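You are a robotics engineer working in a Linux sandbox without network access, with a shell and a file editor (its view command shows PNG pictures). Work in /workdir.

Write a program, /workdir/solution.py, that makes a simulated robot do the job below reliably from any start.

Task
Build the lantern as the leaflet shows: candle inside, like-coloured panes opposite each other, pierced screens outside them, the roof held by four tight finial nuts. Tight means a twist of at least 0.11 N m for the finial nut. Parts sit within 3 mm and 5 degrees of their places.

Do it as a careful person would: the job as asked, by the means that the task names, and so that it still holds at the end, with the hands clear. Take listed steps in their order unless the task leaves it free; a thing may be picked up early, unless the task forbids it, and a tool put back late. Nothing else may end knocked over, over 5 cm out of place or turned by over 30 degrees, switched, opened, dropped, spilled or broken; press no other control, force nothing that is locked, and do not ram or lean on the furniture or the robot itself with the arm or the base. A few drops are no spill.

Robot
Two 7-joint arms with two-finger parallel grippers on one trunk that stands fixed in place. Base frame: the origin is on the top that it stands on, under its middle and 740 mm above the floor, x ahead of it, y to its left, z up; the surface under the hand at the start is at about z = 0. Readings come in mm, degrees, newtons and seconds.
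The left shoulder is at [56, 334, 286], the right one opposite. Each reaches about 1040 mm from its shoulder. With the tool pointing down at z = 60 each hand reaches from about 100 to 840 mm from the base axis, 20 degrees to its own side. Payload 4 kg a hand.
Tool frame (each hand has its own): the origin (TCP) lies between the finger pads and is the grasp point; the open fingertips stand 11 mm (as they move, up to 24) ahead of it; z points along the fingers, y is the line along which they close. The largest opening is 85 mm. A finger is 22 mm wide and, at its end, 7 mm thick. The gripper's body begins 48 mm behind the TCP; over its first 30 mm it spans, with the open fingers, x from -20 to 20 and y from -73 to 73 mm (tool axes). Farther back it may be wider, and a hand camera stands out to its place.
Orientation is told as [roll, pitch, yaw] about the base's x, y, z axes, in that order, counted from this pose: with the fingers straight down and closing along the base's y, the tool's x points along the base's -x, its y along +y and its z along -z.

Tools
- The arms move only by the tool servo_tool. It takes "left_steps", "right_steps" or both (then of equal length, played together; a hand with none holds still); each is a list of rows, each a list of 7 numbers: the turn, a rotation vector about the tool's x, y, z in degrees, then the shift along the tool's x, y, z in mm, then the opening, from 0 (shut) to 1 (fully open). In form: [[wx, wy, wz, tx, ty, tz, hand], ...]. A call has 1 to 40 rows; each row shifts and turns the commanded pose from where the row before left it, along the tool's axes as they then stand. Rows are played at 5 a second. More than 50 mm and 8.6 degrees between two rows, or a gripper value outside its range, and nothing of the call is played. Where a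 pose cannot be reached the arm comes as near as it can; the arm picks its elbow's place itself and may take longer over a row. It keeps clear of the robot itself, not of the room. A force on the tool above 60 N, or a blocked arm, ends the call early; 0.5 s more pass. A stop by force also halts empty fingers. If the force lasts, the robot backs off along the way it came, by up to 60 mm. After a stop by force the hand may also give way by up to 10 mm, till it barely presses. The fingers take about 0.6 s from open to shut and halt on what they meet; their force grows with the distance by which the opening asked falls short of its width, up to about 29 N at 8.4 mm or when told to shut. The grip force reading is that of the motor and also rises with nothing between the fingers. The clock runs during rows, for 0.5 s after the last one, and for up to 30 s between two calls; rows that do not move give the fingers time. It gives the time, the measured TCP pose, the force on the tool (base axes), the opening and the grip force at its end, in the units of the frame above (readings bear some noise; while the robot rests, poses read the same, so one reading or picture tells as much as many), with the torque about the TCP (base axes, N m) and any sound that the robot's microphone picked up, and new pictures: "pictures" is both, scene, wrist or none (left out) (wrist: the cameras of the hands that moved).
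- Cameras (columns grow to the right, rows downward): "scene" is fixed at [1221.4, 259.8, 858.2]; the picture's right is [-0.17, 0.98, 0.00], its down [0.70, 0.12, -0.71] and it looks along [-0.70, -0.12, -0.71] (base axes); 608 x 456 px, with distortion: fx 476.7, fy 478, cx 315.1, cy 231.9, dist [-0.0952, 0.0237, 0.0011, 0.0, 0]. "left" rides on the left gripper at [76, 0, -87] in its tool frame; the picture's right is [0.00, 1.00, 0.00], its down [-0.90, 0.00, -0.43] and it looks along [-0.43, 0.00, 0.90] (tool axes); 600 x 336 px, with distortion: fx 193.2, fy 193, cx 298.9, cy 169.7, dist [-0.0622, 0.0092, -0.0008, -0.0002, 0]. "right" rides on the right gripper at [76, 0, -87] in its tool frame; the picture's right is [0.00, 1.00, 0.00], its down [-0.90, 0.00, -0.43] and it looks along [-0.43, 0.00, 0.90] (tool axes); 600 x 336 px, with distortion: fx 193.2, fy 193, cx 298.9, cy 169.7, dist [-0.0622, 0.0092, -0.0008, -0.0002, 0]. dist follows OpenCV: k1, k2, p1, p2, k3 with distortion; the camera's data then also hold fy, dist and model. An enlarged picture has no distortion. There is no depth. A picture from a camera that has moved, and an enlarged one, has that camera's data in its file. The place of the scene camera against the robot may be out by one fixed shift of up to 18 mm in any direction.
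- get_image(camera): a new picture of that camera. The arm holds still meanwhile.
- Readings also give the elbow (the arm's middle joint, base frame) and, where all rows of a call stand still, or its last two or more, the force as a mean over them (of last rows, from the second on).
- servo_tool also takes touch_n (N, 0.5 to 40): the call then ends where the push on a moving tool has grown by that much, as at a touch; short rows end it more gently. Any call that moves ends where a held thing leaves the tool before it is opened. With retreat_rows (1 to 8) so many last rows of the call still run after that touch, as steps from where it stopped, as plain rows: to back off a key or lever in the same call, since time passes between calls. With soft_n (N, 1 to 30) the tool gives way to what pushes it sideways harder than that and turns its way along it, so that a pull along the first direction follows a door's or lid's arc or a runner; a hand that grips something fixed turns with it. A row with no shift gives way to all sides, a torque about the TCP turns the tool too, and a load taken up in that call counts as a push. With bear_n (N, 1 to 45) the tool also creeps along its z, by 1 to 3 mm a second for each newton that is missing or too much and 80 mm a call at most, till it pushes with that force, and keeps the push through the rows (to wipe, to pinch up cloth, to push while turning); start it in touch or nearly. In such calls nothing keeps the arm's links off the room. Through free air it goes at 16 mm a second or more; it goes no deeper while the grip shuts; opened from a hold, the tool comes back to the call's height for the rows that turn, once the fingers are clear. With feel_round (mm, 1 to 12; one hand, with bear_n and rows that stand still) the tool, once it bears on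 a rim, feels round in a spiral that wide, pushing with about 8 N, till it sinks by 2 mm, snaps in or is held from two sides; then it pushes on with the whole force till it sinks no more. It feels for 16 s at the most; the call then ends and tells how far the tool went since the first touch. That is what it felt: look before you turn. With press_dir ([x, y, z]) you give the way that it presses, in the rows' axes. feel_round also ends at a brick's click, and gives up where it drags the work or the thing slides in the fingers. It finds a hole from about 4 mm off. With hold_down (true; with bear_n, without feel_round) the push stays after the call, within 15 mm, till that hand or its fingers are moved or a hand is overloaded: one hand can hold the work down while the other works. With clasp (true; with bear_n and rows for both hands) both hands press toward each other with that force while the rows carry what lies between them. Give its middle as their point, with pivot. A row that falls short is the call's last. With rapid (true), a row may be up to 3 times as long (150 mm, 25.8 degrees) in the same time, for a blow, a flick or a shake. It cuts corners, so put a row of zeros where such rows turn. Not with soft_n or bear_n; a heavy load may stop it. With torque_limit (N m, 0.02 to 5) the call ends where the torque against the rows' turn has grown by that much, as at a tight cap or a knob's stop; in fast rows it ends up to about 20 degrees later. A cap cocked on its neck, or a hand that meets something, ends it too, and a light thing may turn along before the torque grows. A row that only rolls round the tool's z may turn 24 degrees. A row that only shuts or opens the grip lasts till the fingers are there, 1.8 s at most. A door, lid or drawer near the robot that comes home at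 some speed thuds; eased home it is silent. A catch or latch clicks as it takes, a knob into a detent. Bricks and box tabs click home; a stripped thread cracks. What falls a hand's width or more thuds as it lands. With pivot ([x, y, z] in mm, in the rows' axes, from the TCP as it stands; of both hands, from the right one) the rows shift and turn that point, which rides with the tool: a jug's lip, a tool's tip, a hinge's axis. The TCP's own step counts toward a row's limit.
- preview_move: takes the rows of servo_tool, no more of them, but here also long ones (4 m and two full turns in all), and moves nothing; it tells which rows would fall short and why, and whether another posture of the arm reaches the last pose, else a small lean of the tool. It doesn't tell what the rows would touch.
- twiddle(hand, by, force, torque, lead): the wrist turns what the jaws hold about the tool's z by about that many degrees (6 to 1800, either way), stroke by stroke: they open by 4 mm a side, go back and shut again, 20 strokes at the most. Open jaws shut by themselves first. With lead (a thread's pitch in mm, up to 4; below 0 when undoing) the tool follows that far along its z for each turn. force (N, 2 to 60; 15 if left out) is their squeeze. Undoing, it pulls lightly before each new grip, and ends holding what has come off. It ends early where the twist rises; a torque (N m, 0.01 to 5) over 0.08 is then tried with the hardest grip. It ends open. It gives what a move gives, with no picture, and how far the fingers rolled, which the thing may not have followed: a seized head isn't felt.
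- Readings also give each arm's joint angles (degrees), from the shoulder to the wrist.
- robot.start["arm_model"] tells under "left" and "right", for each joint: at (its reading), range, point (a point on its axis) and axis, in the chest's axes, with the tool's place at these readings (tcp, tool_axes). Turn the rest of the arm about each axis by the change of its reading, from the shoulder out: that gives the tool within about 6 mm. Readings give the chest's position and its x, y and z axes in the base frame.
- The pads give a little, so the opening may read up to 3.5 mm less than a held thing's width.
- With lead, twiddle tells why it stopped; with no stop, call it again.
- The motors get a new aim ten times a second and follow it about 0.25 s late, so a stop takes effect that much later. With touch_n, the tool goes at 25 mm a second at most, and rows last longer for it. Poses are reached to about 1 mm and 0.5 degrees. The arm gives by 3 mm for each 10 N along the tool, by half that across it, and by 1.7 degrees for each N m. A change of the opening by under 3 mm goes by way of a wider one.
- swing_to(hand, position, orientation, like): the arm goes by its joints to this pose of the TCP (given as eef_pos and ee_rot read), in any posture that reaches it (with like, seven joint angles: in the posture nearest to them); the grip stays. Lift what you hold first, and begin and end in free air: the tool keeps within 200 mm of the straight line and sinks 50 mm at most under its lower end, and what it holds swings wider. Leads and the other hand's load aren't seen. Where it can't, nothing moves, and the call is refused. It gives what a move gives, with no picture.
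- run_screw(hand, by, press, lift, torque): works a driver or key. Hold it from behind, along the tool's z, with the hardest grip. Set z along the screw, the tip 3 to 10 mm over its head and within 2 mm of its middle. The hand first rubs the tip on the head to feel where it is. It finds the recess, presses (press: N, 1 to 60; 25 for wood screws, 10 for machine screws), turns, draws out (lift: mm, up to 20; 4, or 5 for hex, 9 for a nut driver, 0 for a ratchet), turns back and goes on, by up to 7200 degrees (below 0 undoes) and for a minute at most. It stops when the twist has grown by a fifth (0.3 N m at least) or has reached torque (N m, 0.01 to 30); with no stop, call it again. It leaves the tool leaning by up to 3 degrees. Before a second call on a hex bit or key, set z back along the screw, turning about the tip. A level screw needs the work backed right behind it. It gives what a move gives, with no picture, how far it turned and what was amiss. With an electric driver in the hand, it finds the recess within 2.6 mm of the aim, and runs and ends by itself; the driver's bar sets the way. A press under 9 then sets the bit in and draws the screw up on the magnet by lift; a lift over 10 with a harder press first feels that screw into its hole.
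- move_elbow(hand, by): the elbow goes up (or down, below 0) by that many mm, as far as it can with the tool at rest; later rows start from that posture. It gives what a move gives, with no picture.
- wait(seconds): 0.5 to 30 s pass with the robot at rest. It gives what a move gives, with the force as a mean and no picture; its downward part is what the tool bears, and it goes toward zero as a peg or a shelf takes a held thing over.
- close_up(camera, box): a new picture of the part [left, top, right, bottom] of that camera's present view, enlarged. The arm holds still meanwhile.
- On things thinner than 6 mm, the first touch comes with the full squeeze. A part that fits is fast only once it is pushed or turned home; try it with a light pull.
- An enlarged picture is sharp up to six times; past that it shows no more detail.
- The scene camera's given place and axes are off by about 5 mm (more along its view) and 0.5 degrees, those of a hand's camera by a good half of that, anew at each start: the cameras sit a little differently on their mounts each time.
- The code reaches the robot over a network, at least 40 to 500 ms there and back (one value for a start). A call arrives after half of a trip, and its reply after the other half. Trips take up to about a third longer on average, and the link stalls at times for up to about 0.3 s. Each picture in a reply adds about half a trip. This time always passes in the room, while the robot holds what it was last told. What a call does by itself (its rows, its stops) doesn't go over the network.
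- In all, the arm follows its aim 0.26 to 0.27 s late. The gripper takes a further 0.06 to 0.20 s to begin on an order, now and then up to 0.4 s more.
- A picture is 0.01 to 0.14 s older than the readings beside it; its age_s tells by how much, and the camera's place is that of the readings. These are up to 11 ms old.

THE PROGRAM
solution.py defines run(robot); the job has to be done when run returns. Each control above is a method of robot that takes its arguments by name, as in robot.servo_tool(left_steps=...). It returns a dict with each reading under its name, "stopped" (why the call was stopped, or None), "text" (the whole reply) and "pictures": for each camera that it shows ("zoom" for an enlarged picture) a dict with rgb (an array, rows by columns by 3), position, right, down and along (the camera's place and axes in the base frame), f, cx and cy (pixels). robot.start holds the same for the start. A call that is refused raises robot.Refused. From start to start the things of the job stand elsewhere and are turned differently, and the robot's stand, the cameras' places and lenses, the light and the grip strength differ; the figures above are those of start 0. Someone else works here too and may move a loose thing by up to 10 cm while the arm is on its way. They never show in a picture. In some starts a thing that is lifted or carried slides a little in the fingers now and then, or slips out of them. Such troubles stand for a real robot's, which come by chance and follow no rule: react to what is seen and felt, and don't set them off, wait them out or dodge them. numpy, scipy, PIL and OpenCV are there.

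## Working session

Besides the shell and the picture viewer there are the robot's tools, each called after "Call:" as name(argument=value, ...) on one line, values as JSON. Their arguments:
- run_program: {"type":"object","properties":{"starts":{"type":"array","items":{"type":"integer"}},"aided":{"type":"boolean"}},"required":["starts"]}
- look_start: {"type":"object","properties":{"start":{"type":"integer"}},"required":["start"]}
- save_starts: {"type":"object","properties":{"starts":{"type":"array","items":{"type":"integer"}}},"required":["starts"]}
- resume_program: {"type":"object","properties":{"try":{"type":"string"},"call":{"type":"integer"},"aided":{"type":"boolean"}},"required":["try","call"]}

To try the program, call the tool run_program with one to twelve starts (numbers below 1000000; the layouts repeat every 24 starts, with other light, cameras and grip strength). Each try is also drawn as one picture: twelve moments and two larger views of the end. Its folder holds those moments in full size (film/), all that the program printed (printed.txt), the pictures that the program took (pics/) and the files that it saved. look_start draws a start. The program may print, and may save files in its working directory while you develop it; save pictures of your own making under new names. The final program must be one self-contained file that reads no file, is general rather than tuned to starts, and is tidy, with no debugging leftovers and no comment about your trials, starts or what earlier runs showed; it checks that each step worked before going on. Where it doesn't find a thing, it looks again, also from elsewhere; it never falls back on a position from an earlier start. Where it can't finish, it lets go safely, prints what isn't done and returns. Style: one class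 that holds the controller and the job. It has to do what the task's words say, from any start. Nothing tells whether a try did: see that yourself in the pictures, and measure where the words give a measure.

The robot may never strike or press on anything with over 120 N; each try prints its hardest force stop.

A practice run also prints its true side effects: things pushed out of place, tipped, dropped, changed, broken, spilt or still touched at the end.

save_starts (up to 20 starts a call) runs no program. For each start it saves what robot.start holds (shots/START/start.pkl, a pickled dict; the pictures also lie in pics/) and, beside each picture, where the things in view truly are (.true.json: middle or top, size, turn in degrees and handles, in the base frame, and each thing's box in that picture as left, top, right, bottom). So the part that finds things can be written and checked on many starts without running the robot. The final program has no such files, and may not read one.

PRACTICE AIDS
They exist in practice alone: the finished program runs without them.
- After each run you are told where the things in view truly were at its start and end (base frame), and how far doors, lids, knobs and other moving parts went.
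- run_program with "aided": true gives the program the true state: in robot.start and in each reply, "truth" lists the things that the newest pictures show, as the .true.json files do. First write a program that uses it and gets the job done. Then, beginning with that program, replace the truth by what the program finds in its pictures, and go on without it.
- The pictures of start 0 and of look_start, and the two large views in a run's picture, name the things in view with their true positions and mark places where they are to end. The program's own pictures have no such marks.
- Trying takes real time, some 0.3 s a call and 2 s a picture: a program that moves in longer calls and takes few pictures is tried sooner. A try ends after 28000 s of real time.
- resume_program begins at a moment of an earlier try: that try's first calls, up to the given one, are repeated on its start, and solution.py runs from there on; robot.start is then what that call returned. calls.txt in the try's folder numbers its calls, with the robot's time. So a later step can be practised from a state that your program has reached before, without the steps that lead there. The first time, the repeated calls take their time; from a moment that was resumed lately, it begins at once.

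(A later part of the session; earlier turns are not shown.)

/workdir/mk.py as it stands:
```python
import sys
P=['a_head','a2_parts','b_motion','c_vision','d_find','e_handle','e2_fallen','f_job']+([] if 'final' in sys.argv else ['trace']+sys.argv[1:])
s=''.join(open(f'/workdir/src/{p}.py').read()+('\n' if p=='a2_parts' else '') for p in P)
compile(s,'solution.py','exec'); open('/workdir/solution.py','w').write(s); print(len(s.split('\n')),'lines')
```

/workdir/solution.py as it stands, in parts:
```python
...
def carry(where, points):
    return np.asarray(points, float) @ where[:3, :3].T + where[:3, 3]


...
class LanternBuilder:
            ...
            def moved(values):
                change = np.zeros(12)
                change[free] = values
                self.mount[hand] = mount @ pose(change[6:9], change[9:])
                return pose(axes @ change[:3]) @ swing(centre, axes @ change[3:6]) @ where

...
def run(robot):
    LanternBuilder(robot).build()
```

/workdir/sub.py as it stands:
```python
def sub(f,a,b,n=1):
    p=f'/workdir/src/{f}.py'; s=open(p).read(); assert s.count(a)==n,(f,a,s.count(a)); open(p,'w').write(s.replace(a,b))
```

```bash
cd /workdir && python3 - <<'E'
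from sub import sub
sub('a2_parts','''    run = np.r_[0, np.cumsum(norm(np.diff(ring, axis=0), axis=1))]
    marks = np.arange(step / 2, run[-1], step)[:, None] + (-0.2, 0.2)
    return np.stack([np.interp(marks, run, column) for column in ring.T], -1)''','''    lengths = np.r_[0, np.cumsum(norm(np.diff(ring, axis=0), axis=1))]
    marks = np.arange(step / 2, lengths[-1], step)[:, None] + (-0.2, 0.2)
    return np.stack([np.interp(marks, lengths, column) for column in ring.T], -1)''')
sub('c_vision','trial = moved(values)','guess = moved(values)')
sub('c_vision','carry(trial, points)','carry(guess, points)')
E
python3 mk.py final && python3 -c "import solution" && sed -n 95,175p solution.py && rm -rf src_v9 && cp -r src src_v9 && cp solution.py final_v9.py
```

```text
1380 lines
    return FINGERTIP - 12.5 * (opening / FULL_OPENING) ** 2


def lattice(*axes):
    return np.stack(np.meshgrid(*axes, indexing="ij"), -1).reshape(-1, len(axes)).astype(float)


def span(reach, step):
    """Even steps from -reach to reach."""
    return np.linspace(-reach, reach, 2 * round(reach / step) + 1)


def oblong(x, y, z):
    return np.array([(x, y, z), (-x, y, z), (-x, -y, z), (x, -y, z)], float)


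def circle(radius, z, count=24):
    return np.array([radius * heading(360 * i / count) + z * UP for i in range(count)])


def dashes(corners, step):
    """Cuts a closed polygon into short pieces, each given by its two ends."""
    ring = np.concatenate([corners, corners[:1]])
    lengths = np.r_[0, np.cumsum(norm(np.diff(ring, axis=0), axis=1))]
    marks = np.arange(step / 2, lengths[-1], step)[:, None] + (-0.2, 0.2)
    return np.stack([np.interp(marks, lengths, column) for column in ring.T], -1)


def block(x, y, low, high):
    """Points that fill an upright box."""
    return lattice(span(x, 6), span(y, min(y, 6)), span((high - low) / 2, min(6, high - low) / 2) + (low + high) / 2)


def turned(*rings):
    """Points on a round body, from rings that are each given by a radius and a height."""
    return np.concatenate([circle(*ring) for ring in rings])


def describe(size, bulk, signs, edges=(), bodies=(), colour=None, tilts=(), period=10, level=8):
    """A kind of part. bulk fills it. signs tell it in a survey: lists of a colour, points at one
    height and a weight. The cameras fit the edges of its upward faces and the outlines of convex
    bodies. It can rest at these tilts, looks the same after a turn by its period, and is sought at its level."""
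    return SimpleNamespace(size=np.array(size, float), bulk=np.concatenate(bulk), signs=signs,
                           edges=np.concatenate([np.zeros((0, 2, 3)), *edges]), bodies=bodies,
                           colour=colour, tilts=tilts, period=period, level=level)


def describe_sheet(colour, thickness, end):
    """A pane or a screen. Its corners are cut off; end is the edge of the cut that shows best."""
    signs = [(colour, lattice(span(38, 19), (0,), (height,)), 0.5) for height in (50, 120)]
    signs += [(colour, lattice(span(30, 30), (-20, 20), (120,)), -0.5),
              (colour, lattice((-54, 54), (0,), (120,)), -0.5)]
    sides = lattice(span(40, 4), (-thickness / 2, thickness / 2), (SHEET_HEIGHT,))
    ends = lattice((-end, end), span(0.5, 0.2), (SHEET_HEIGHT + 42 - end,))
    edges = [sides[:, None] + ((-0.2, 0, 0), (0.2, 0, 0)), ends[:, None] + ((0, -0.2, 0), (0, 0.2, 0))]
    bulk = block(45, thickness / 2, 0, SHEET_HEIGHT)
    return describe((90, thickness, SHEET_HEIGHT), [bulk], [signs], edges, period=180)


# The parts.
FLOOR, POST_TOP, THREAD_TOP, STUD_TOP, SHEET_HEIGHT, PLATE, BOARD = 18, 146, 154.5, 160, 124, 3, 8
POSTS = oblong(54, 54, 0)
TORQUE = 0.2  # N m: well over what counts as tight, and under what makes the fingers slip.
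SQUARE = [("brass", dashes(oblong(reach, reach, 15), 30)[:, 0], weight) for reach, weight in ((60, 1), (80, -1))]
PARTS = {
    "frame": describe(
        (140, 140, STUD_TOP), [block(70, 70, 0, FLOOR), *[block(8, 8, 0, 156) + post for post in POSTS]],
        [SQUARE + [("brass", POSTS + 138 * UP, 1)]],
        [dashes(oblong(70, 70, FLOOR), 14), dashes(circle(28.2, 27), 10), dashes(circle(25, 27), 10),
         *[dashes(oblong(8.1, 8.1, POST_TOP) + post, 2.7) for post in POSTS]], period=90, level=0),
    "roof": describe(
        (138, 138, 80), [block(69, 69, 0, PLATE), block(32, 32, 0, 40), block(11, 11, 40, 78)],
        [SQUARE + [("brass", POSTS + 138 * UP, -0.3)]],
        [dashes(oblong(69, 69, PLATE), 6), *[dashes(circle(3.7, PLATE) + post, 2) for post in POSTS]], period=90),
    "candle": describe(
        (44, 44, 86), [block(20, 20, 0, 65), block(3, 3, 65, 86)],
        [[("white", circle(12, 70, 6), 1), ("white", circle(45, 70, 12), -1)],
         [("white", circle(14, 34, 6), 1), ("white", circle(55, 34, 12), -1)]],
        bodies=[turned((21.5, 0), (22.2, 1.5), (22.2, 64.5), (21.7, 65.5)),
                turned((1.3, 62.5), (3.2, 66), (3.7, 70), (2.6, 78), (0.3, 86))], tilts=(0, 90)),
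    "nut": describe(
```

Call:
run_program(starts=[92,93,94,96,97,98,99,100,102,103,104,105])

```text
start 92: the program ran to its end; ended at 1615 s after 433 calls; force stops 0; side effects: none; picture: runs/039_start92/film.png
truly, at the start (base frame, mm): lantern frame middle [466.0, 46.0, 80.0], turned -72.0 degrees; pierced screen middle [257.0, -236.0, 70.0], turned -44.0 degrees; pierced screen middle [293.0, -198.0, 70.0], turned -44.0 degrees; pierced screen middle [329.0, -161.0, 70.0], turned -44.0 degrees; pierced screen middle [365.0, -123.0, 70.0], turned -44.0 degrees; orange pane middle [164.0, -145.0, 70.0], turned -44.0 degrees; purple pane middle [200.0, -107.0, 70.0], turned -44.0 degrees; orange pane middle [236.0, -70.0, 70.0], turned -44.0 degrees; purple pane middle [272.0, -32.0, 70.0], turned -44.0 degrees; pillar candle middle [785.0, 368.0, 43.0], turned -132.0 degrees; lantern roof middle [554.0, 247.0, 48.0], turned -63.0 degrees; finial nut middle [666.0, 62.0, 23.0], turned 130.0 degrees; finial nut middle [745.0, 140.0, 23.0], turned 26.0 degrees; finial nut middle [714.0, 214.0, 23.0], turned -31.0 degrees; finial nut middle [858.0, 261.0, 15.0], turned -116.0 degrees; lantern sheet board middle [265.0, -134.0, 15.0], turned 46.0 degrees
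truly, at the end (base frame, mm): lantern frame middle [464.0, 48.0, 80.0], turned -72.0 degrees; pierced screen middle [519.0, 65.0, 80.0], turned -72.0 degrees; pierced screen middle [482.0, -7.0, 80.0], turned -162.0 degrees; pierced screen middle [410.0, 30.0, 80.0], turned -72.0 degrees; pierced screen middle [447.0, 102.0, 80.0], turned -162.0 degrees; orange pane middle [480.0, 0.0, 80.0], turned -162.0 degrees; purple pane middle [514.0, 63.0, 80.0], turned -72.0 degrees; orange pane middle [448.0, 96.0, 80.0], turned -162.0 degrees; purple pane middle [416.0, 33.0, 80.0], turned -72.0 degrees; pillar candle middle [464.0, 49.0, 61.0], turned 146.0 degrees; lantern roof middle [463.0, 49.0, 186.0], turned -72.0 degrees; finial nut middle [499.0, 116.0, 164.0], turned 119.0 degrees; finial nut middle [396.0, 82.0, 164.0], turned 50.0 degrees; finial nut middle [430.0, -20.0, 164.0], turned -58.0 degrees; finial nut middle [532.0, 13.0, 164.0], turned 154.0 degrees; lantern leaflet middle [455.0, 497.0, 133.0], turned 32.0 degrees
The lantern is built.

start 93: the program ran to its end; ended at 1778 s after 446 calls; force stops 0; side effects: none; picture: runs/039_start93/film.png
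truly, at the start (base frame, mm): lantern frame middle [491.0, 35.0, 80.0], turned -70.0 degrees; pierced screen middle [268.0, -246.0, 70.0], turned -49.0 degrees; pierced screen middle [307.0, -212.0, 70.0], turned -49.0 degrees; pierced screen middle [347.0, -178.0, 70.0], turned -49.0 degrees; pierced screen middle [386.0, -144.0, 70.0], turned -49.0 degrees; orange pane middle [184.0, -147.0, 70.0], turned -49.0 degrees; purple pane middle [223.0, -113.0, 70.0], turned -49.0 degrees; orange pane middle [263.0, -79.0, 70.0], turned -49.0 degrees; purple pane middle [302.0, -45.0, 70.0], turned -49.0 degrees; pillar candle middle [617.0, 361.0, 51.0], turned -172.0 degrees; lantern roof middle [573.0, 233.0, 48.0], turned -135.0 degrees; finial nut middle [697.0, 49.0, 15.0], turned -172.0 degrees; finial nut middle [759.0, 107.0, 15.0], turned 43.0 degrees; finial nut middle [701.0, 243.0, 23.0], turned 119.0 degrees; finial nut middle [772.0, 321.0, 15.0], turned 89.0 degrees; lantern leaflet middle [477.0, 486.0, 133.0], turned 58.0 degrees
truly, at the end (base frame, mm): lantern frame middle [491.0, 38.0, 80.0], turned -68.0 degrees; pierced screen middle [545.0, 59.0, 80.0], turned -68.0 degrees; pierced screen middle [514.0, -16.0, 80.0], turned -157.0 degrees; pierced screen middle [438.0, 16.0, 80.0], turned -68.0 degrees; pierced screen middle [468.0, 91.0, 80.0], turned -158.0 degrees; orange pane middle [511.0, -9.0, 80.0], turned -158.0 degrees; purple pane middle [539.0, 58.0, 80.0], turned -68.0 degrees; purple pane middle [444.0, 19.0, 80.0], turned -68.0 degrees; pillar candle middle [491.0, 38.0, 61.0], turned -180.0 degrees; lantern roof middle [492.0, 39.0, 186.0], turned -158.0 degrees; finial nut middle [462.0, -33.0, 164.0], turned 146.0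 degrees; finial nut middle [562.0, 9.0, 164.0], turned 75.0 degrees; finial nut middle [520.0, 108.0, 164.0], turned 114.0 degrees; finial nut middle [421.0, 67.0, 164.0], turned 117.0 degrees; lantern leaflet middle [477.0, 486.0, 133.0], turned 58.0 degrees; lantern sheet board middle [282.0, -149.0, 15.0], turned 40.0 degrees
nut 4: the nut slipped out of the fingers
the left arm was stopped on its way
The lantern is built.

start 94: the program ran to its end; ended at 1695 s after 472 calls; force stops 0; side effects: none; picture: runs/039_start94/film.png
truly, at the start (base frame, mm): lantern frame middle [425.0, 25.0, 80.0], turned 65.0 degrees; pierced screen middle [269.0, -240.0, 70.0], turned -45.0 degrees; pierced screen middle [306.0, -203.0, 70.0], turned -45.0 degrees; pierced screen middle [343.0, -166.0, 70.0], turned -45.0 degrees; pierced screen middle [380.0, -129.0, 70.0], turned -45.0 degrees; orange pane middle [178.0, -147.0, 70.0], turned -45.0 degrees; purple pane middle [215.0, -110.0, 70.0], turned -45.0 degrees; orange pane middle [252.0, -73.0, 70.0], turned -45.0 degrees; purple pane middle [289.0, -37.0, 70.0], turned -45.0 degrees; pillar candle middle [784.0, 406.0, 22.0], turned -52.0 degrees; lantern roof middle [578.0, 241.0, 48.0], turned 44.0 degrees; finial nut middle [621.0, 32.0, 15.0], turned -116.0 degrees; finial nut middle [719.0, 229.0, 23.0], turned -87.0 degrees; finial nut middle [770.0, 120.0, 15.0], turned -121.0 degrees; finial nut middle [777.0, 287.0, 23.0], turned 93.0 degrees; lantern leaflet middle [457.0, 476.0, 133.0], turned 48.0 degrees
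truly, at the end (base frame, mm): lantern frame middle [426.0, 25.0, 80.0], turned 64.0 degrees; pierced screen middle [451.0, 78.0, 80.0], turned 154.0 degrees; pierced screen middle [477.0, -1.0, 80.0], turned -116.0 degrees; pierced screen middle [400.0, -26.0, 80.0], turned 154.0 degrees; pierced screen middle [373.0, 51.0, 80.0], turned -116.0 degrees; orange pane middle [381.0, 48.0, 80.0], turned -116.0 degrees; purple pane middle [403.0, -21.0, 80.0], turned 154.0 degrees; pillar candle middle [425.0, 25.0, 61.0], turned -107.0 degrees; lantern roof middle [426.0, 25.0, 186.0], turned 64.0 degrees; finial nut middle [401.0, 98.0, 164.0], turned -103.0 degrees; finial nut middle [450.0, -47.0, 164.0], turned -101.0 degrees; finial nut middle [498.0, 50.0, 164.0], turned -70.0 degrees; finial nut middle [353.0, 1.0, 164.0], turned 111.0 degrees; lantern leaflet middle [457.0, 476.0, 133.0], turned 48.0 degrees; lantern sheet board middle [277.0, -141.0, 15.0], turned 44.0 degrees
nut 3: the nut has been moved
The lantern is built.

start 96: the program ran to its end; ended at 1658 s after 435 calls; force stops 0; side effects: none; picture: runs/039_start96/film.png
truly, at the start (base frame, mm): lantern frame middle [372.0, 148.0, 80.0], turned -17.0 degrees; pierced screen middle [281.0, -242.0, 70.0], turned -42.0 degrees; pierced screen middle [316.0, -203.0, 70.0], turned -42.0 degrees; pierced screen middle [351.0, -164.0, 70.0], turned -42.0 degrees; pierced screen middle [386.0, -126.0, 70.0], turned -42.0 degrees; orange pane middle [185.0, -154.0, 70.0], turned -42.0 degrees; purple pane middle [220.0, -115.0, 70.0], turned -42.0 degrees; orange pane middle [255.0, -77.0, 70.0], turned -42.0 degrees; purple pane middle [290.0, -38.0, 70.0], turned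 -42.0 degrees; pillar candle middle [726.0, 308.0, 51.0], turned -8.0 degrees; lantern roof middle [572.0, 276.0, 48.0], turned -139.0 degrees; finial nut middle [558.0, 141.0, 15.0], turned 70.0 degrees; finial nut middle [603.0, 2.0, 15.0], turned -34.0 degrees; finial nut middle [755.0, 163.0, 23.0], turned 25.0 degrees; finial nut middle [785.0, 102.0, 15.0], turned 142.0 degrees; lantern leaflet middle [498.0, 502.0, 133.0], turned 52.0 degrees
truly, at the end (base frame, mm): lantern frame middle [371.0, 147.0, 80.0], turned -18.0 degrees; pierced screen middle [389.0, 202.0, 80.0], turned 162.0 degrees; pierced screen middle [426.0, 130.0, 80.0], turned -108.0 degrees; pierced screen middle [353.0, 93.0, 80.0], turned 162.0 degrees; pierced screen middle [317.0, 166.0, 80.0], turned -108.0 degrees; orange pane middle [419.0, 131.0, 80.0], turned -108.0 degrees; purple pane middle [387.0, 196.0, 80.0], turned 162.0 degrees; orange pane middle [323.0, 163.0, 80.0], turned -108.0 degrees; purple pane middle [355.0, 99.0, 80.0], turned 162.0 degrees; pillar candle middle [372.0, 146.0, 61.0], turned -56.0 degrees; lantern roof middle [371.0, 147.0, 186.0], turned -108.0 degrees; finial nut middle [337.0, 215.0, 164.0], turned 89.0 degrees; finial nut middle [406.0, 79.0, 164.0], turned -28.0 degrees; finial nut middle [303.0, 113.0, 164.0], turned 12.0 degrees; finial nut middle [439.0, 182.0, 164.0], turned -138.0 degrees; lantern leaflet middle [498.0, 502.0, 133.0], turned 52.0 degrees
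the roof: it found no way there; nothing moved
The lantern is built.

start 97: the program ran to its end; ended at 1809 s after 529 calls; force stops 0; side effects: none; picture: runs/039_start97/film.png
truly, at the start (base frame, mm): lantern frame middle [374.0, 62.0, 80.0], turned 142.0 degrees; pierced screen middle [269.0, -240.0, 70.0], turned -45.0 degrees; pierced screen middle [306.0, -203.0, 70.0], turned -45.0 degrees; pierced screen middle [343.0, -166.0, 70.0], turned -45.0 degrees; pierced screen middle [380.0, -129.0, 70.0], turned -45.0 degrees; orange pane middle [178.0, -147.0, 70.0], turned -45.0 degrees; purple pane middle [215.0, -110.0, 70.0], turned -45.0 degrees; orange pane middle [252.0, -73.0, 70.0], turned -45.0 degrees; purple pane middle [289.0, -37.0, 70.0], turned -45.0 degrees; pillar candle middle [723.0, 388.0, 43.0], turned 26.0 degrees; lantern roof middle [584.0, 253.0, 48.0], turned -139.0 degrees; finial nut middle [621.0, 148.0, 23.0], turned -164.0 degrees; finial nut middle [777.0, 107.0, 10.0], turned 125.0 degrees; finial nut middle [720.0, 251.0, 23.0], turned 136.0 degrees; finial nut middle [831.0, 285.0, 15.0], turned -144.0 degrees; lantern leaflet middle [487.0, 484.0, 133.0], turned 36.0 degrees
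truly, at the end (base frame, mm): lantern frame middle [373.0, 63.0, 80.0], turned 143.0 degrees; pierced screen middle [407.0, 109.0, 80.0], turned -37.0 degrees; pierced screen middle [419.0, 28.0, 80.0], turned -127.0 degrees; pierced screen middle [337.0, 17.0, 80.0], turned -37.0 degrees; pierced screen middle [327.0, 99.0, 80.0], turned -127.0 degrees; orange pane middle [414.0, 32.0, 80.0], turned -127.0 degrees; purple pane middle [404.0, 104.0, 80.0], turned 143.0 degrees; purple pane middle [343.0, 23.0, 80.0], turned -37.0 degrees; pillar candle middle [374.0, 63.0, 61.0], turned -21.0 degrees; lantern roof middle [372.0, 63.0, 186.0], turned -127.0 degrees; finial nut middle [363.0, 139.0, 164.0], turned -159.0 degrees; finial nut middle [297.0, 53.0, 164.0], turned 134.0 degrees; finial nut middle [383.0, -13.0, 164.0], turned 119.0 degrees; finial nut middle [449.0, 73.0, 164.0], turned 127.0 degrees; lantern leaflet middle [487.0, 484.0, 133.0], turned 36.0 degrees; lantern sheet board middle [275.0, -142.0, 15.0], turned 44.0 degrees
purple pane 2: the purple pane slipped out of the fingers
The lantern is built.

start 98: the program ran to its end; ended at 1637 s after 420 calls; force stops 0; side effects: none; picture: runs/039_start98/film.png
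truly, at the start (base frame, mm): lantern frame middle [361.0, 145.0, 80.0], turned -149.0 degrees; pierced screen middle [255.0, -233.0, 70.0], turned -53.0 degrees; pierced screen middle [296.0, -201.0, 70.0], turned -53.0 degrees; pierced screen middle [338.0, -170.0, 70.0], turned -53.0 degrees; pierced screen middle [379.0, -138.0, 70.0], turned -53.0 degrees; orange pane middle [177.0, -129.0, 70.0], turned -53.0 degrees; purple pane middle [218.0, -97.0, 70.0], turned -53.0 degrees; orange pane middle [260.0, -66.0, 70.0], turned -53.0 degrees; purple pane middle [301.0, -34.0, 70.0], turned -53.0 degrees; pillar candle middle [692.0, 426.0, 22.0], turned -42.0 degrees; lantern roof middle [562.0, 237.0, 48.0], turned -131.0 degrees; finial nut middle [717.0, 60.0, 15.0], turned 167.0 degrees; finial nut middle [700.0, 132.0, 23.0], turned -173.0 degrees; finial nut middle [689.0, 225.0, 23.0], turned -125.0 degrees; finial nut middle [786.0, 129.0, 15.0], turned -117.0 degrees; lantern leaflet middle [469.0, 518.0, 133.0], turned 37.0 degrees
truly, at the end (base frame, mm): lantern frame middle [359.0, 145.0, 80.0], turned -150.0 degrees; pierced screen middle [409.0, 174.0, 80.0], turned -60.0 degrees; pierced screen middle [388.0, 94.0, 80.0], turned -150.0 degrees; pierced screen middle [308.0, 115.0, 80.0], turned -60.0 degrees; pierced screen middle [330.0, 196.0, 80.0], turned -150.0 degrees; orange pane middle [385.0, 100.0, 80.0], turned -150.0 degrees; purple pane middle [402.0, 171.0, 80.0], turned -60.0 degrees; orange pane middle [334.0, 189.0, 80.0], turned -150.0 degrees; purple pane middle [315.0, 120.0, 80.0], turned -60.0 degrees; pillar candle middle [360.0, 145.0, 61.0], turned -105.0 degrees; lantern roof middle [360.0, 145.0, 186.0],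 turned -150.0 degrees; finial nut middle [285.0, 165.0, 164.0], turned 135.0 degrees; finial nut middle [339.0, 71.0, 164.0], turned -178.0 degrees; finial nut middle [379.0, 219.0, 164.0], turned -141.0 degrees; finial nut middle [433.0, 125.0, 164.0], turned -125.0 degrees; lantern leaflet middle [469.0, 518.0, 133.0], turned 37.0 degrees
The lantern is built.

start 99: the program ran to its end; ended at 1565 s after 419 calls; force stops 0; side effects: none; picture: runs/039_start99/film.png
truly, at the start (base frame, mm): lantern frame middle [503.0, -29.0, 80.0], turned -153.0 degrees; pierced screen middle [266.0, -231.0, 70.0], turned -45.0 degrees; pierced screen middle [303.0, -194.0, 70.0], turned -45.0 degrees; pierced screen middle [340.0, -158.0, 70.0], turned -45.0 degrees; pierced screen middle [376.0, -121.0, 70.0], turned -45.0 degrees; orange pane middle [175.0, -138.0, 70.0], turned -45.0 degrees; purple pane middle [212.0, -101.0, 70.0], turned -45.0 degrees; orange pane middle [249.0, -65.0, 70.0], turned -45.0 degrees; purple pane middle [285.0, -28.0, 70.0], turned -45.0 degrees; pillar candle middle [746.0, 437.0, 22.0], turned -59.0 degrees; lantern roof middle [587.0, 257.0, 48.0], turned -143.0 degrees; finial nut middle [470.0, 160.0, 15.0], turned -19.0 degrees; finial nut middle [658.0, 118.0, 23.0], turned 50.0 degrees; finial nut middle [763.0, 170.0, 23.0], turned 95.0 degrees; finial nut middle [711.0, 268.0, 23.0], turned 108.0 degrees; lantern sheet board middle [276.0, -129.0, 15.0], turned 45.0 degrees
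truly, at the end (base frame, mm): lantern frame middle [504.0, -29.0, 80.0], turned -152.0 degrees; pierced screen middle [555.0, -2.0, 80.0], turned -62.0 degrees; pierced screen middle [531.0, -80.0, 80.0], turned -152.0 degrees; pierced screen middle [453.0, -55.0, 80.0], turned -62.0 degrees; pierced screen middle [477.0, 22.0, 80.0], turned -152.0 degrees; orange pane middle [528.0, -74.0, 80.0], turned -152.0 degrees; purple pane middle [550.0, -6.0, 80.0], turned -62.0 degrees; orange pane middle [480.0, 17.0, 80.0], turned -152.0 degrees; purple pane middle [460.0, -53.0, 80.0], turned -62.0 degrees; pillar candle middle [504.0, -28.0, 61.0], turned -17.0 degrees; lantern roof middle [505.0, -29.0, 186.0], turned -152.0 degrees; finial nut middle [527.0, 44.0, 164.0], turned -10.0 degrees; finial nut middle [481.0, -102.0, 164.0], turned 47.0 degrees; finial nut middle [577.0, -52.0, 164.0], turned -8.0 degrees; finial nut middle [431.0, -6.0, 164.0], turned 80.0 degrees; lantern leaflet middle [514.0, 493.0, 133.0], turned 44.0 degrees
nut 4: the nut has been moved
The lantern is built.

start 100: the program ran to its end; ended at 1677 s after 417 calls; force stops 0; side effects: none; picture: runs/039_start100/film.png
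truly, at the start (base frame, mm): lantern frame middle [355.0, 122.0, 80.0], turned -1.0 degrees; pierced screen middle [226.0, -207.0, 70.0], turned -41.0 degrees; pierced screen middle [260.0, -168.0, 70.0], turned -41.0 degrees; pierced screen middle [294.0, -128.0, 70.0], turned -41.0 degrees; pierced screen middle [328.0, -89.0, 70.0], turned -41.0 degrees; orange pane middle [128.0, -120.0, 70.0], turned -41.0 degrees; purple pane middle [163.0, -81.0, 70.0], turned -41.0 degrees; orange pane middle [197.0, -42.0, 70.0], turned -41.0 degrees; purple pane middle [231.0, -3.0, 70.0], turned -41.0 degrees; pillar candle middle [747.0, 410.0, 22.0], turned 129.0 degrees; lantern roof middle [535.0, 264.0, 48.0], turned 14.0 degrees; finial nut middle [500.0, -19.0, 15.0], turned -126.0 degrees; finial nut middle [695.0, 93.0, 15.0], turned -139.0 degrees; finial nut middle [676.0, 198.0, 23.0], turned 17.0 degrees; finial nut middle [757.0, 177.0, 15.0], turned 29.0 degrees; lantern sheet board middle [229.0, -104.0, 15.0], turned 49.0 degrees
truly, at the end (base frame, mm): lantern frame middle [355.0, 122.0, 80.0], turned -1.0 degrees; pierced screen middle [356.0, 180.0, 80.0], turned 179.0 degrees; pierced screen middle [412.0, 120.0, 80.0], turned -91.0 degrees; pierced screen middle [354.0, 65.0, 80.0], turned 179.0 degrees; pierced screen middle [297.0, 122.0, 80.0], turned -91.0 degrees; orange pane middle [406.0, 120.0, 80.0], turned -91.0 degrees; purple pane middle [357.0, 173.0, 80.0], turned 179.0 degrees; orange pane middle [304.0, 123.0, 80.0], turned -91.0 degrees; purple pane middle [354.0, 71.0, 80.0], turned 179.0 degrees; pillar candle middle [356.0, 122.0, 61.0], turned 97.0 degrees; lantern roof middle [356.0, 120.0, 186.0], turned -1.0 degrees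; finial nut middle [302.0, 177.0, 164.0], turned -107.0 degrees; finial nut middle [300.0, 69.0, 164.0], turned -180.0 degrees; finial nut middle [408.0, 67.0, 164.0], turned -6.0 degrees; finial nut middle [410.0, 175.0, 164.0], turned 15.0 degrees; lantern leaflet middle [417.0, 526.0, 133.0], turned 47.0 degrees
The lantern is built.

start 102: the program ran to its end; ended at 1707 s after 440 calls; force stops 0; side effects: none; picture: runs/039_start102/film.png
truly, at the start (base frame, mm): lantern frame middle [373.0, 111.0, 80.0], turned -161.0 degrees; pierced screen middle [254.0, -237.0, 70.0], turned -50.0 degrees; pierced screen middle [294.0, -204.0, 70.0], turned -50.0 degrees; pierced screen middle [334.0, -171.0, 70.0], turned -50.0 degrees; pierced screen middle [375.0, -138.0, 70.0], turned -50.0 degrees; orange pane middle [172.0, -136.0, 70.0], turned -50.0 degrees; purple pane middle [212.0, -103.0, 70.0], turned -50.0 degrees; orange pane middle [252.0, -70.0, 70.0], turned -50.0 degrees; purple pane middle [293.0, -37.0, 70.0], turned -50.0 degrees; pillar candle middle [760.0, 387.0, 22.0], turned 130.0 degrees; lantern roof middle [618.0, 260.0, 48.0], turned 42.0 degrees; finial nut middle [605.0, 0.0, 15.0], turned 13.0 degrees; finial nut middle [681.0, 149.0, 23.0], turned -136.0 degrees; finial nut middle [769.0, 135.0, 15.0], turned 133.0 degrees; finial nut middle [847.0, 166.0, 15.0], turned 94.0 degrees; lantern sheet board middle [274.0, -137.0, 15.0], turned 40.0 degrees
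truly, at the end (base frame, mm): lantern frame middle [373.0, 111.0, 80.0], turned -161.0 degrees; pierced screen middle [428.0, 130.0, 80.0], turned -71.0 degrees; pierced screen middle [391.0, 57.0, 80.0], turned -162.0 degrees; pierced screen middle [318.0, 93.0, 80.0], turned -71.0 degrees; pierced screen middle [355.0, 165.0, 80.0], turned -161.0 degrees; orange pane middle [389.0, 63.0, 80.0], turned -162.0 degrees; purple pane middle [421.0, 128.0, 80.0], turned -71.0 degrees; orange pane middle [357.0, 159.0, 80.0], turned -161.0 degrees; purple pane middle [325.0, 95.0, 80.0], turned -71.0 degrees; pillar candle middle [373.0, 111.0, 61.0], turned -153.0 degrees; lantern roof middle [374.0, 111.0, 186.0], turned 18.0 degrees; finial nut middle [407.0, 179.0, 164.0], turned 10.0 degrees; finial nut middle [339.0, 43.0, 164.0], turned -149.0 degrees; finial nut middle [304.0, 145.0, 164.0], turned 151.0 degrees; finial nut middle [441.0, 77.0, 164.0], turned 35.0 degrees; lantern leaflet middle [471.0, 487.0, 133.0], turned 57.0 degrees
The lantern is built.

start 103: the program ran to its end; ended at 1663 s after 421 calls; force stops 0; side effects: none; picture: runs/039_start103/film.png
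truly, at the start (base frame, mm): lantern frame middle [453.0, 42.0, 80.0], turned 18.0 degrees; pierced screen middle [222.0, -191.0, 70.0], turned -48.0 degrees; pierced screen middle [261.0, -156.0, 70.0], turned -48.0 degrees; pierced screen middle [300.0, -121.0, 70.0], turned -48.0 degrees; pierced screen middle [338.0, -87.0, 70.0], turned -48.0 degrees; orange pane middle [136.0, -94.0, 70.0], turned -48.0 degrees; purple pane middle [175.0, -59.0, 70.0], turned -48.0 degrees; orange pane middle [214.0, -24.0, 70.0], turned -48.0 degrees; purple pane middle [252.0, 11.0, 70.0], turned -48.0 degrees; pillar candle middle [695.0, 452.0, 22.0], turned -40.0 degrees; lantern roof middle [538.0, 273.0, 48.0], turned -136.0 degrees; finial nut middle [618.0, 91.0, 23.0], turned 24.0 degrees; finial nut middle [637.0, 143.0, 23.0], turned 173.0 degrees; finial nut middle [654.0, 233.0, 23.0], turned 24.0 degrees; finial nut middle [775.0, 325.0, 15.0], turned -1.0 degrees; lantern sheet board middle [238.0, -90.0, 15.0], turned 42.0 degrees
truly, at the end (base frame, mm): lantern frame middle [453.0, 41.0, 80.0], turned 17.0 degrees; pierced screen middle [508.0, 59.0, 80.0], turned -73.0 degrees; pierced screen middle [471.0, -15.0, 80.0], turned -163.0 degrees; pierced screen middle [398.0, 23.0, 80.0], turned -73.0 degrees; pierced screen middle [436.0, 96.0, 80.0], turned -162.0 degrees; orange pane middle [468.0, -7.0, 80.0], turned -163.0 degrees; purple pane middle [500.0, 57.0, 80.0], turned -73.0 degrees; orange pane middle [437.0, 89.0, 80.0], turned -163.0 degrees; purple pane middle [404.0, 27.0, 80.0], turned -73.0 degrees; pillar candle middle [452.0, 40.0, 61.0], turned 7.0 degrees; lantern roof middle [452.0, 42.0, 186.0], turned -163.0 degrees;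 finial nut middle [385.0, 76.0, 164.0], turned 28.0 degrees; finial nut middle [417.0, -27.0, 164.0], turned 167.0 degrees; finial nut middle [488.0, 109.0, 164.0], turned -2.0 degrees; finial nut middle [520.0, 6.0, 164.0], turned 1.0 degrees; lantern leaflet middle [463.0, 523.0, 133.0], turned 44.0 degrees
nut 2: the nut has been moved
The lantern is built.

start 104: the program ran to its end; ended at 1796 s after 428 calls; force stops 0; side effects: none; picture: runs/039_start104/film.png
truly, at the start (base frame, mm): lantern frame middle [453.0, 92.0, 80.0], turned -133.0 degrees; pierced screen middle [230.0, -208.0, 70.0], turned -42.0 degrees; pierced screen middle [265.0, -169.0, 70.0], turned -42.0 degrees; pierced screen middle [300.0, -131.0, 70.0], turned -42.0 degrees; pierced screen middle [334.0, -92.0, 70.0], turned -42.0 degrees; orange pane middle [134.0, -120.0, 70.0], turned -42.0 degrees; purple pane middle [169.0, -81.0, 70.0], turned -42.0 degrees; orange pane middle [204.0, -43.0, 70.0], turned -42.0 degrees; purple pane middle [239.0, -4.0, 70.0], turned -42.0 degrees; pillar candle middle [720.0, 445.0, 22.0], turned 135.0 degrees; lantern roof middle [543.0, 302.0, 48.0], turned -134.0 degrees; finial nut middle [534.0, -25.0, 15.0], turned 72.0 degrees; finial nut middle [700.0, 122.0, 15.0], turned 17.0 degrees; finial nut middle [676.0, 249.0, 23.0], turned -148.0 degrees; finial nut middle [756.0, 167.0, 15.0], turned -146.0 degrees; lantern sheet board middle [235.0, -106.0, 15.0], turned 48.0 degrees
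truly, at the end (base frame, mm): lantern frame middle [452.0, 92.0, 80.0], turned -134.0 degrees; pierced screen middle [492.0, 134.0, 80.0], turned -43.0 degrees; pierced screen middle [494.0, 51.0, 80.0], turned -134.0 degrees; pierced screen middle [411.0, 50.0, 80.0], turned -44.0 degrees; pierced screen middle [411.0, 132.0, 80.0], turned -133.0 degrees; orange pane middle [489.0, 56.0, 80.0], turned -134.0 degrees; purple pane middle [487.0, 129.0, 80.0], turned -44.0 degrees; orange pane middle [416.0, 127.0, 80.0], turned -134.0 degrees; purple pane middle [417.0, 54.0, 80.0], turned -44.0 degrees; pillar candle middle [452.0, 90.0, 61.0], turned 128.0 degrees; lantern roof middle [452.0, 93.0, 186.0], turned -134.0 degrees; finial nut middle [450.0, 168.0, 164.0], turned 50.0 degrees; finial nut middle [376.0, 90.0, 164.0], turned 32.0 degrees; finial nut middle [454.0, 15.0, 164.0], turned -161.0 degrees; finial nut middle [528.0, 93.0, 164.0], turned -134.0 degrees; lantern leaflet middle [436.0, 523.0, 133.0], turned 51.0 degrees
The lantern is built.

start 105: the program ran to its end; ended at 1573 s after 422 calls; force stops 0; side effects: none; picture: runs/039_start105/film.png
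truly, at the start (base frame, mm): lantern frame middle [506.0, -20.0, 80.0], turned -11.0 degrees; pierced screen middle [254.0, -242.0, 70.0], turned -52.0 degrees; pierced screen middle [294.0, -210.0, 70.0], turned -52.0 degrees; pierced screen middle [335.0, -178.0, 70.0], turned -52.0 degrees; pierced screen middle [376.0, -146.0, 70.0], turned -52.0 degrees; orange pane middle [174.0, -140.0, 70.0], turned -52.0 degrees; purple pane middle [215.0, -107.0, 70.0], turned -52.0 degrees; orange pane middle [256.0, -75.0, 70.0], turned -52.0 degrees; purple pane middle [296.0, -43.0, 70.0], turned -52.0 degrees; pillar candle middle [742.0, 396.0, 22.0], turned 136.0 degrees; lantern roof middle [574.0, 243.0, 48.0], turned -133.0 degrees; finial nut middle [454.0, 120.0, 15.0], turned -116.0 degrees; finial nut middle [687.0, 38.0, 15.0], turned -175.0 degrees; finial nut middle [734.0, 164.0, 23.0], turned -133.0 degrees; finial nut middle [795.0, 224.0, 23.0], turned 80.0 degrees; lantern sheet board middle [275.0, -142.0, 15.0], turned 38.0 degrees
truly, at the end (base frame, mm): lantern frame middle [505.0, -20.0, 80.0], turned -11.0 degrees; pierced screen middle [516.0, 37.0, 80.0], turned 169.0 degrees; pierced screen middle [562.0, -30.0, 80.0], turned -101.0 degrees; pierced screen middle [494.0, -76.0, 80.0], turned 169.0 degrees; pierced screen middle [448.0, -8.0, 80.0], turned -101.0 degrees; orange pane middle [555.0, -29.0, 80.0], turned -101.0 degrees; purple pane middle [515.0, 30.0, 80.0], turned 169.0 degrees; orange pane middle [456.0, -9.0, 80.0], turned -101.0 degrees; purple pane middle [496.0, -69.0, 80.0], turned 169.0 degrees; pillar candle middle [506.0, -20.0, 61.0], turned -143.0 degrees; lantern roof middle [505.0, -20.0, 186.0], turned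 -101.0 degrees; finial nut middle [463.0, 44.0, 164.0], turned 113.0 degrees; finial nut middle [548.0, -83.0, 164.0], turned -173.0 degrees; finial nut middle [442.0, -62.0, 164.0], turned 171.0 degrees; finial nut middle [568.0, 23.0, 164.0], turned 123.0 degrees; lantern leaflet middle [479.0, 512.0, 133.0], turned 39.0 degrees
The lantern is built.
```

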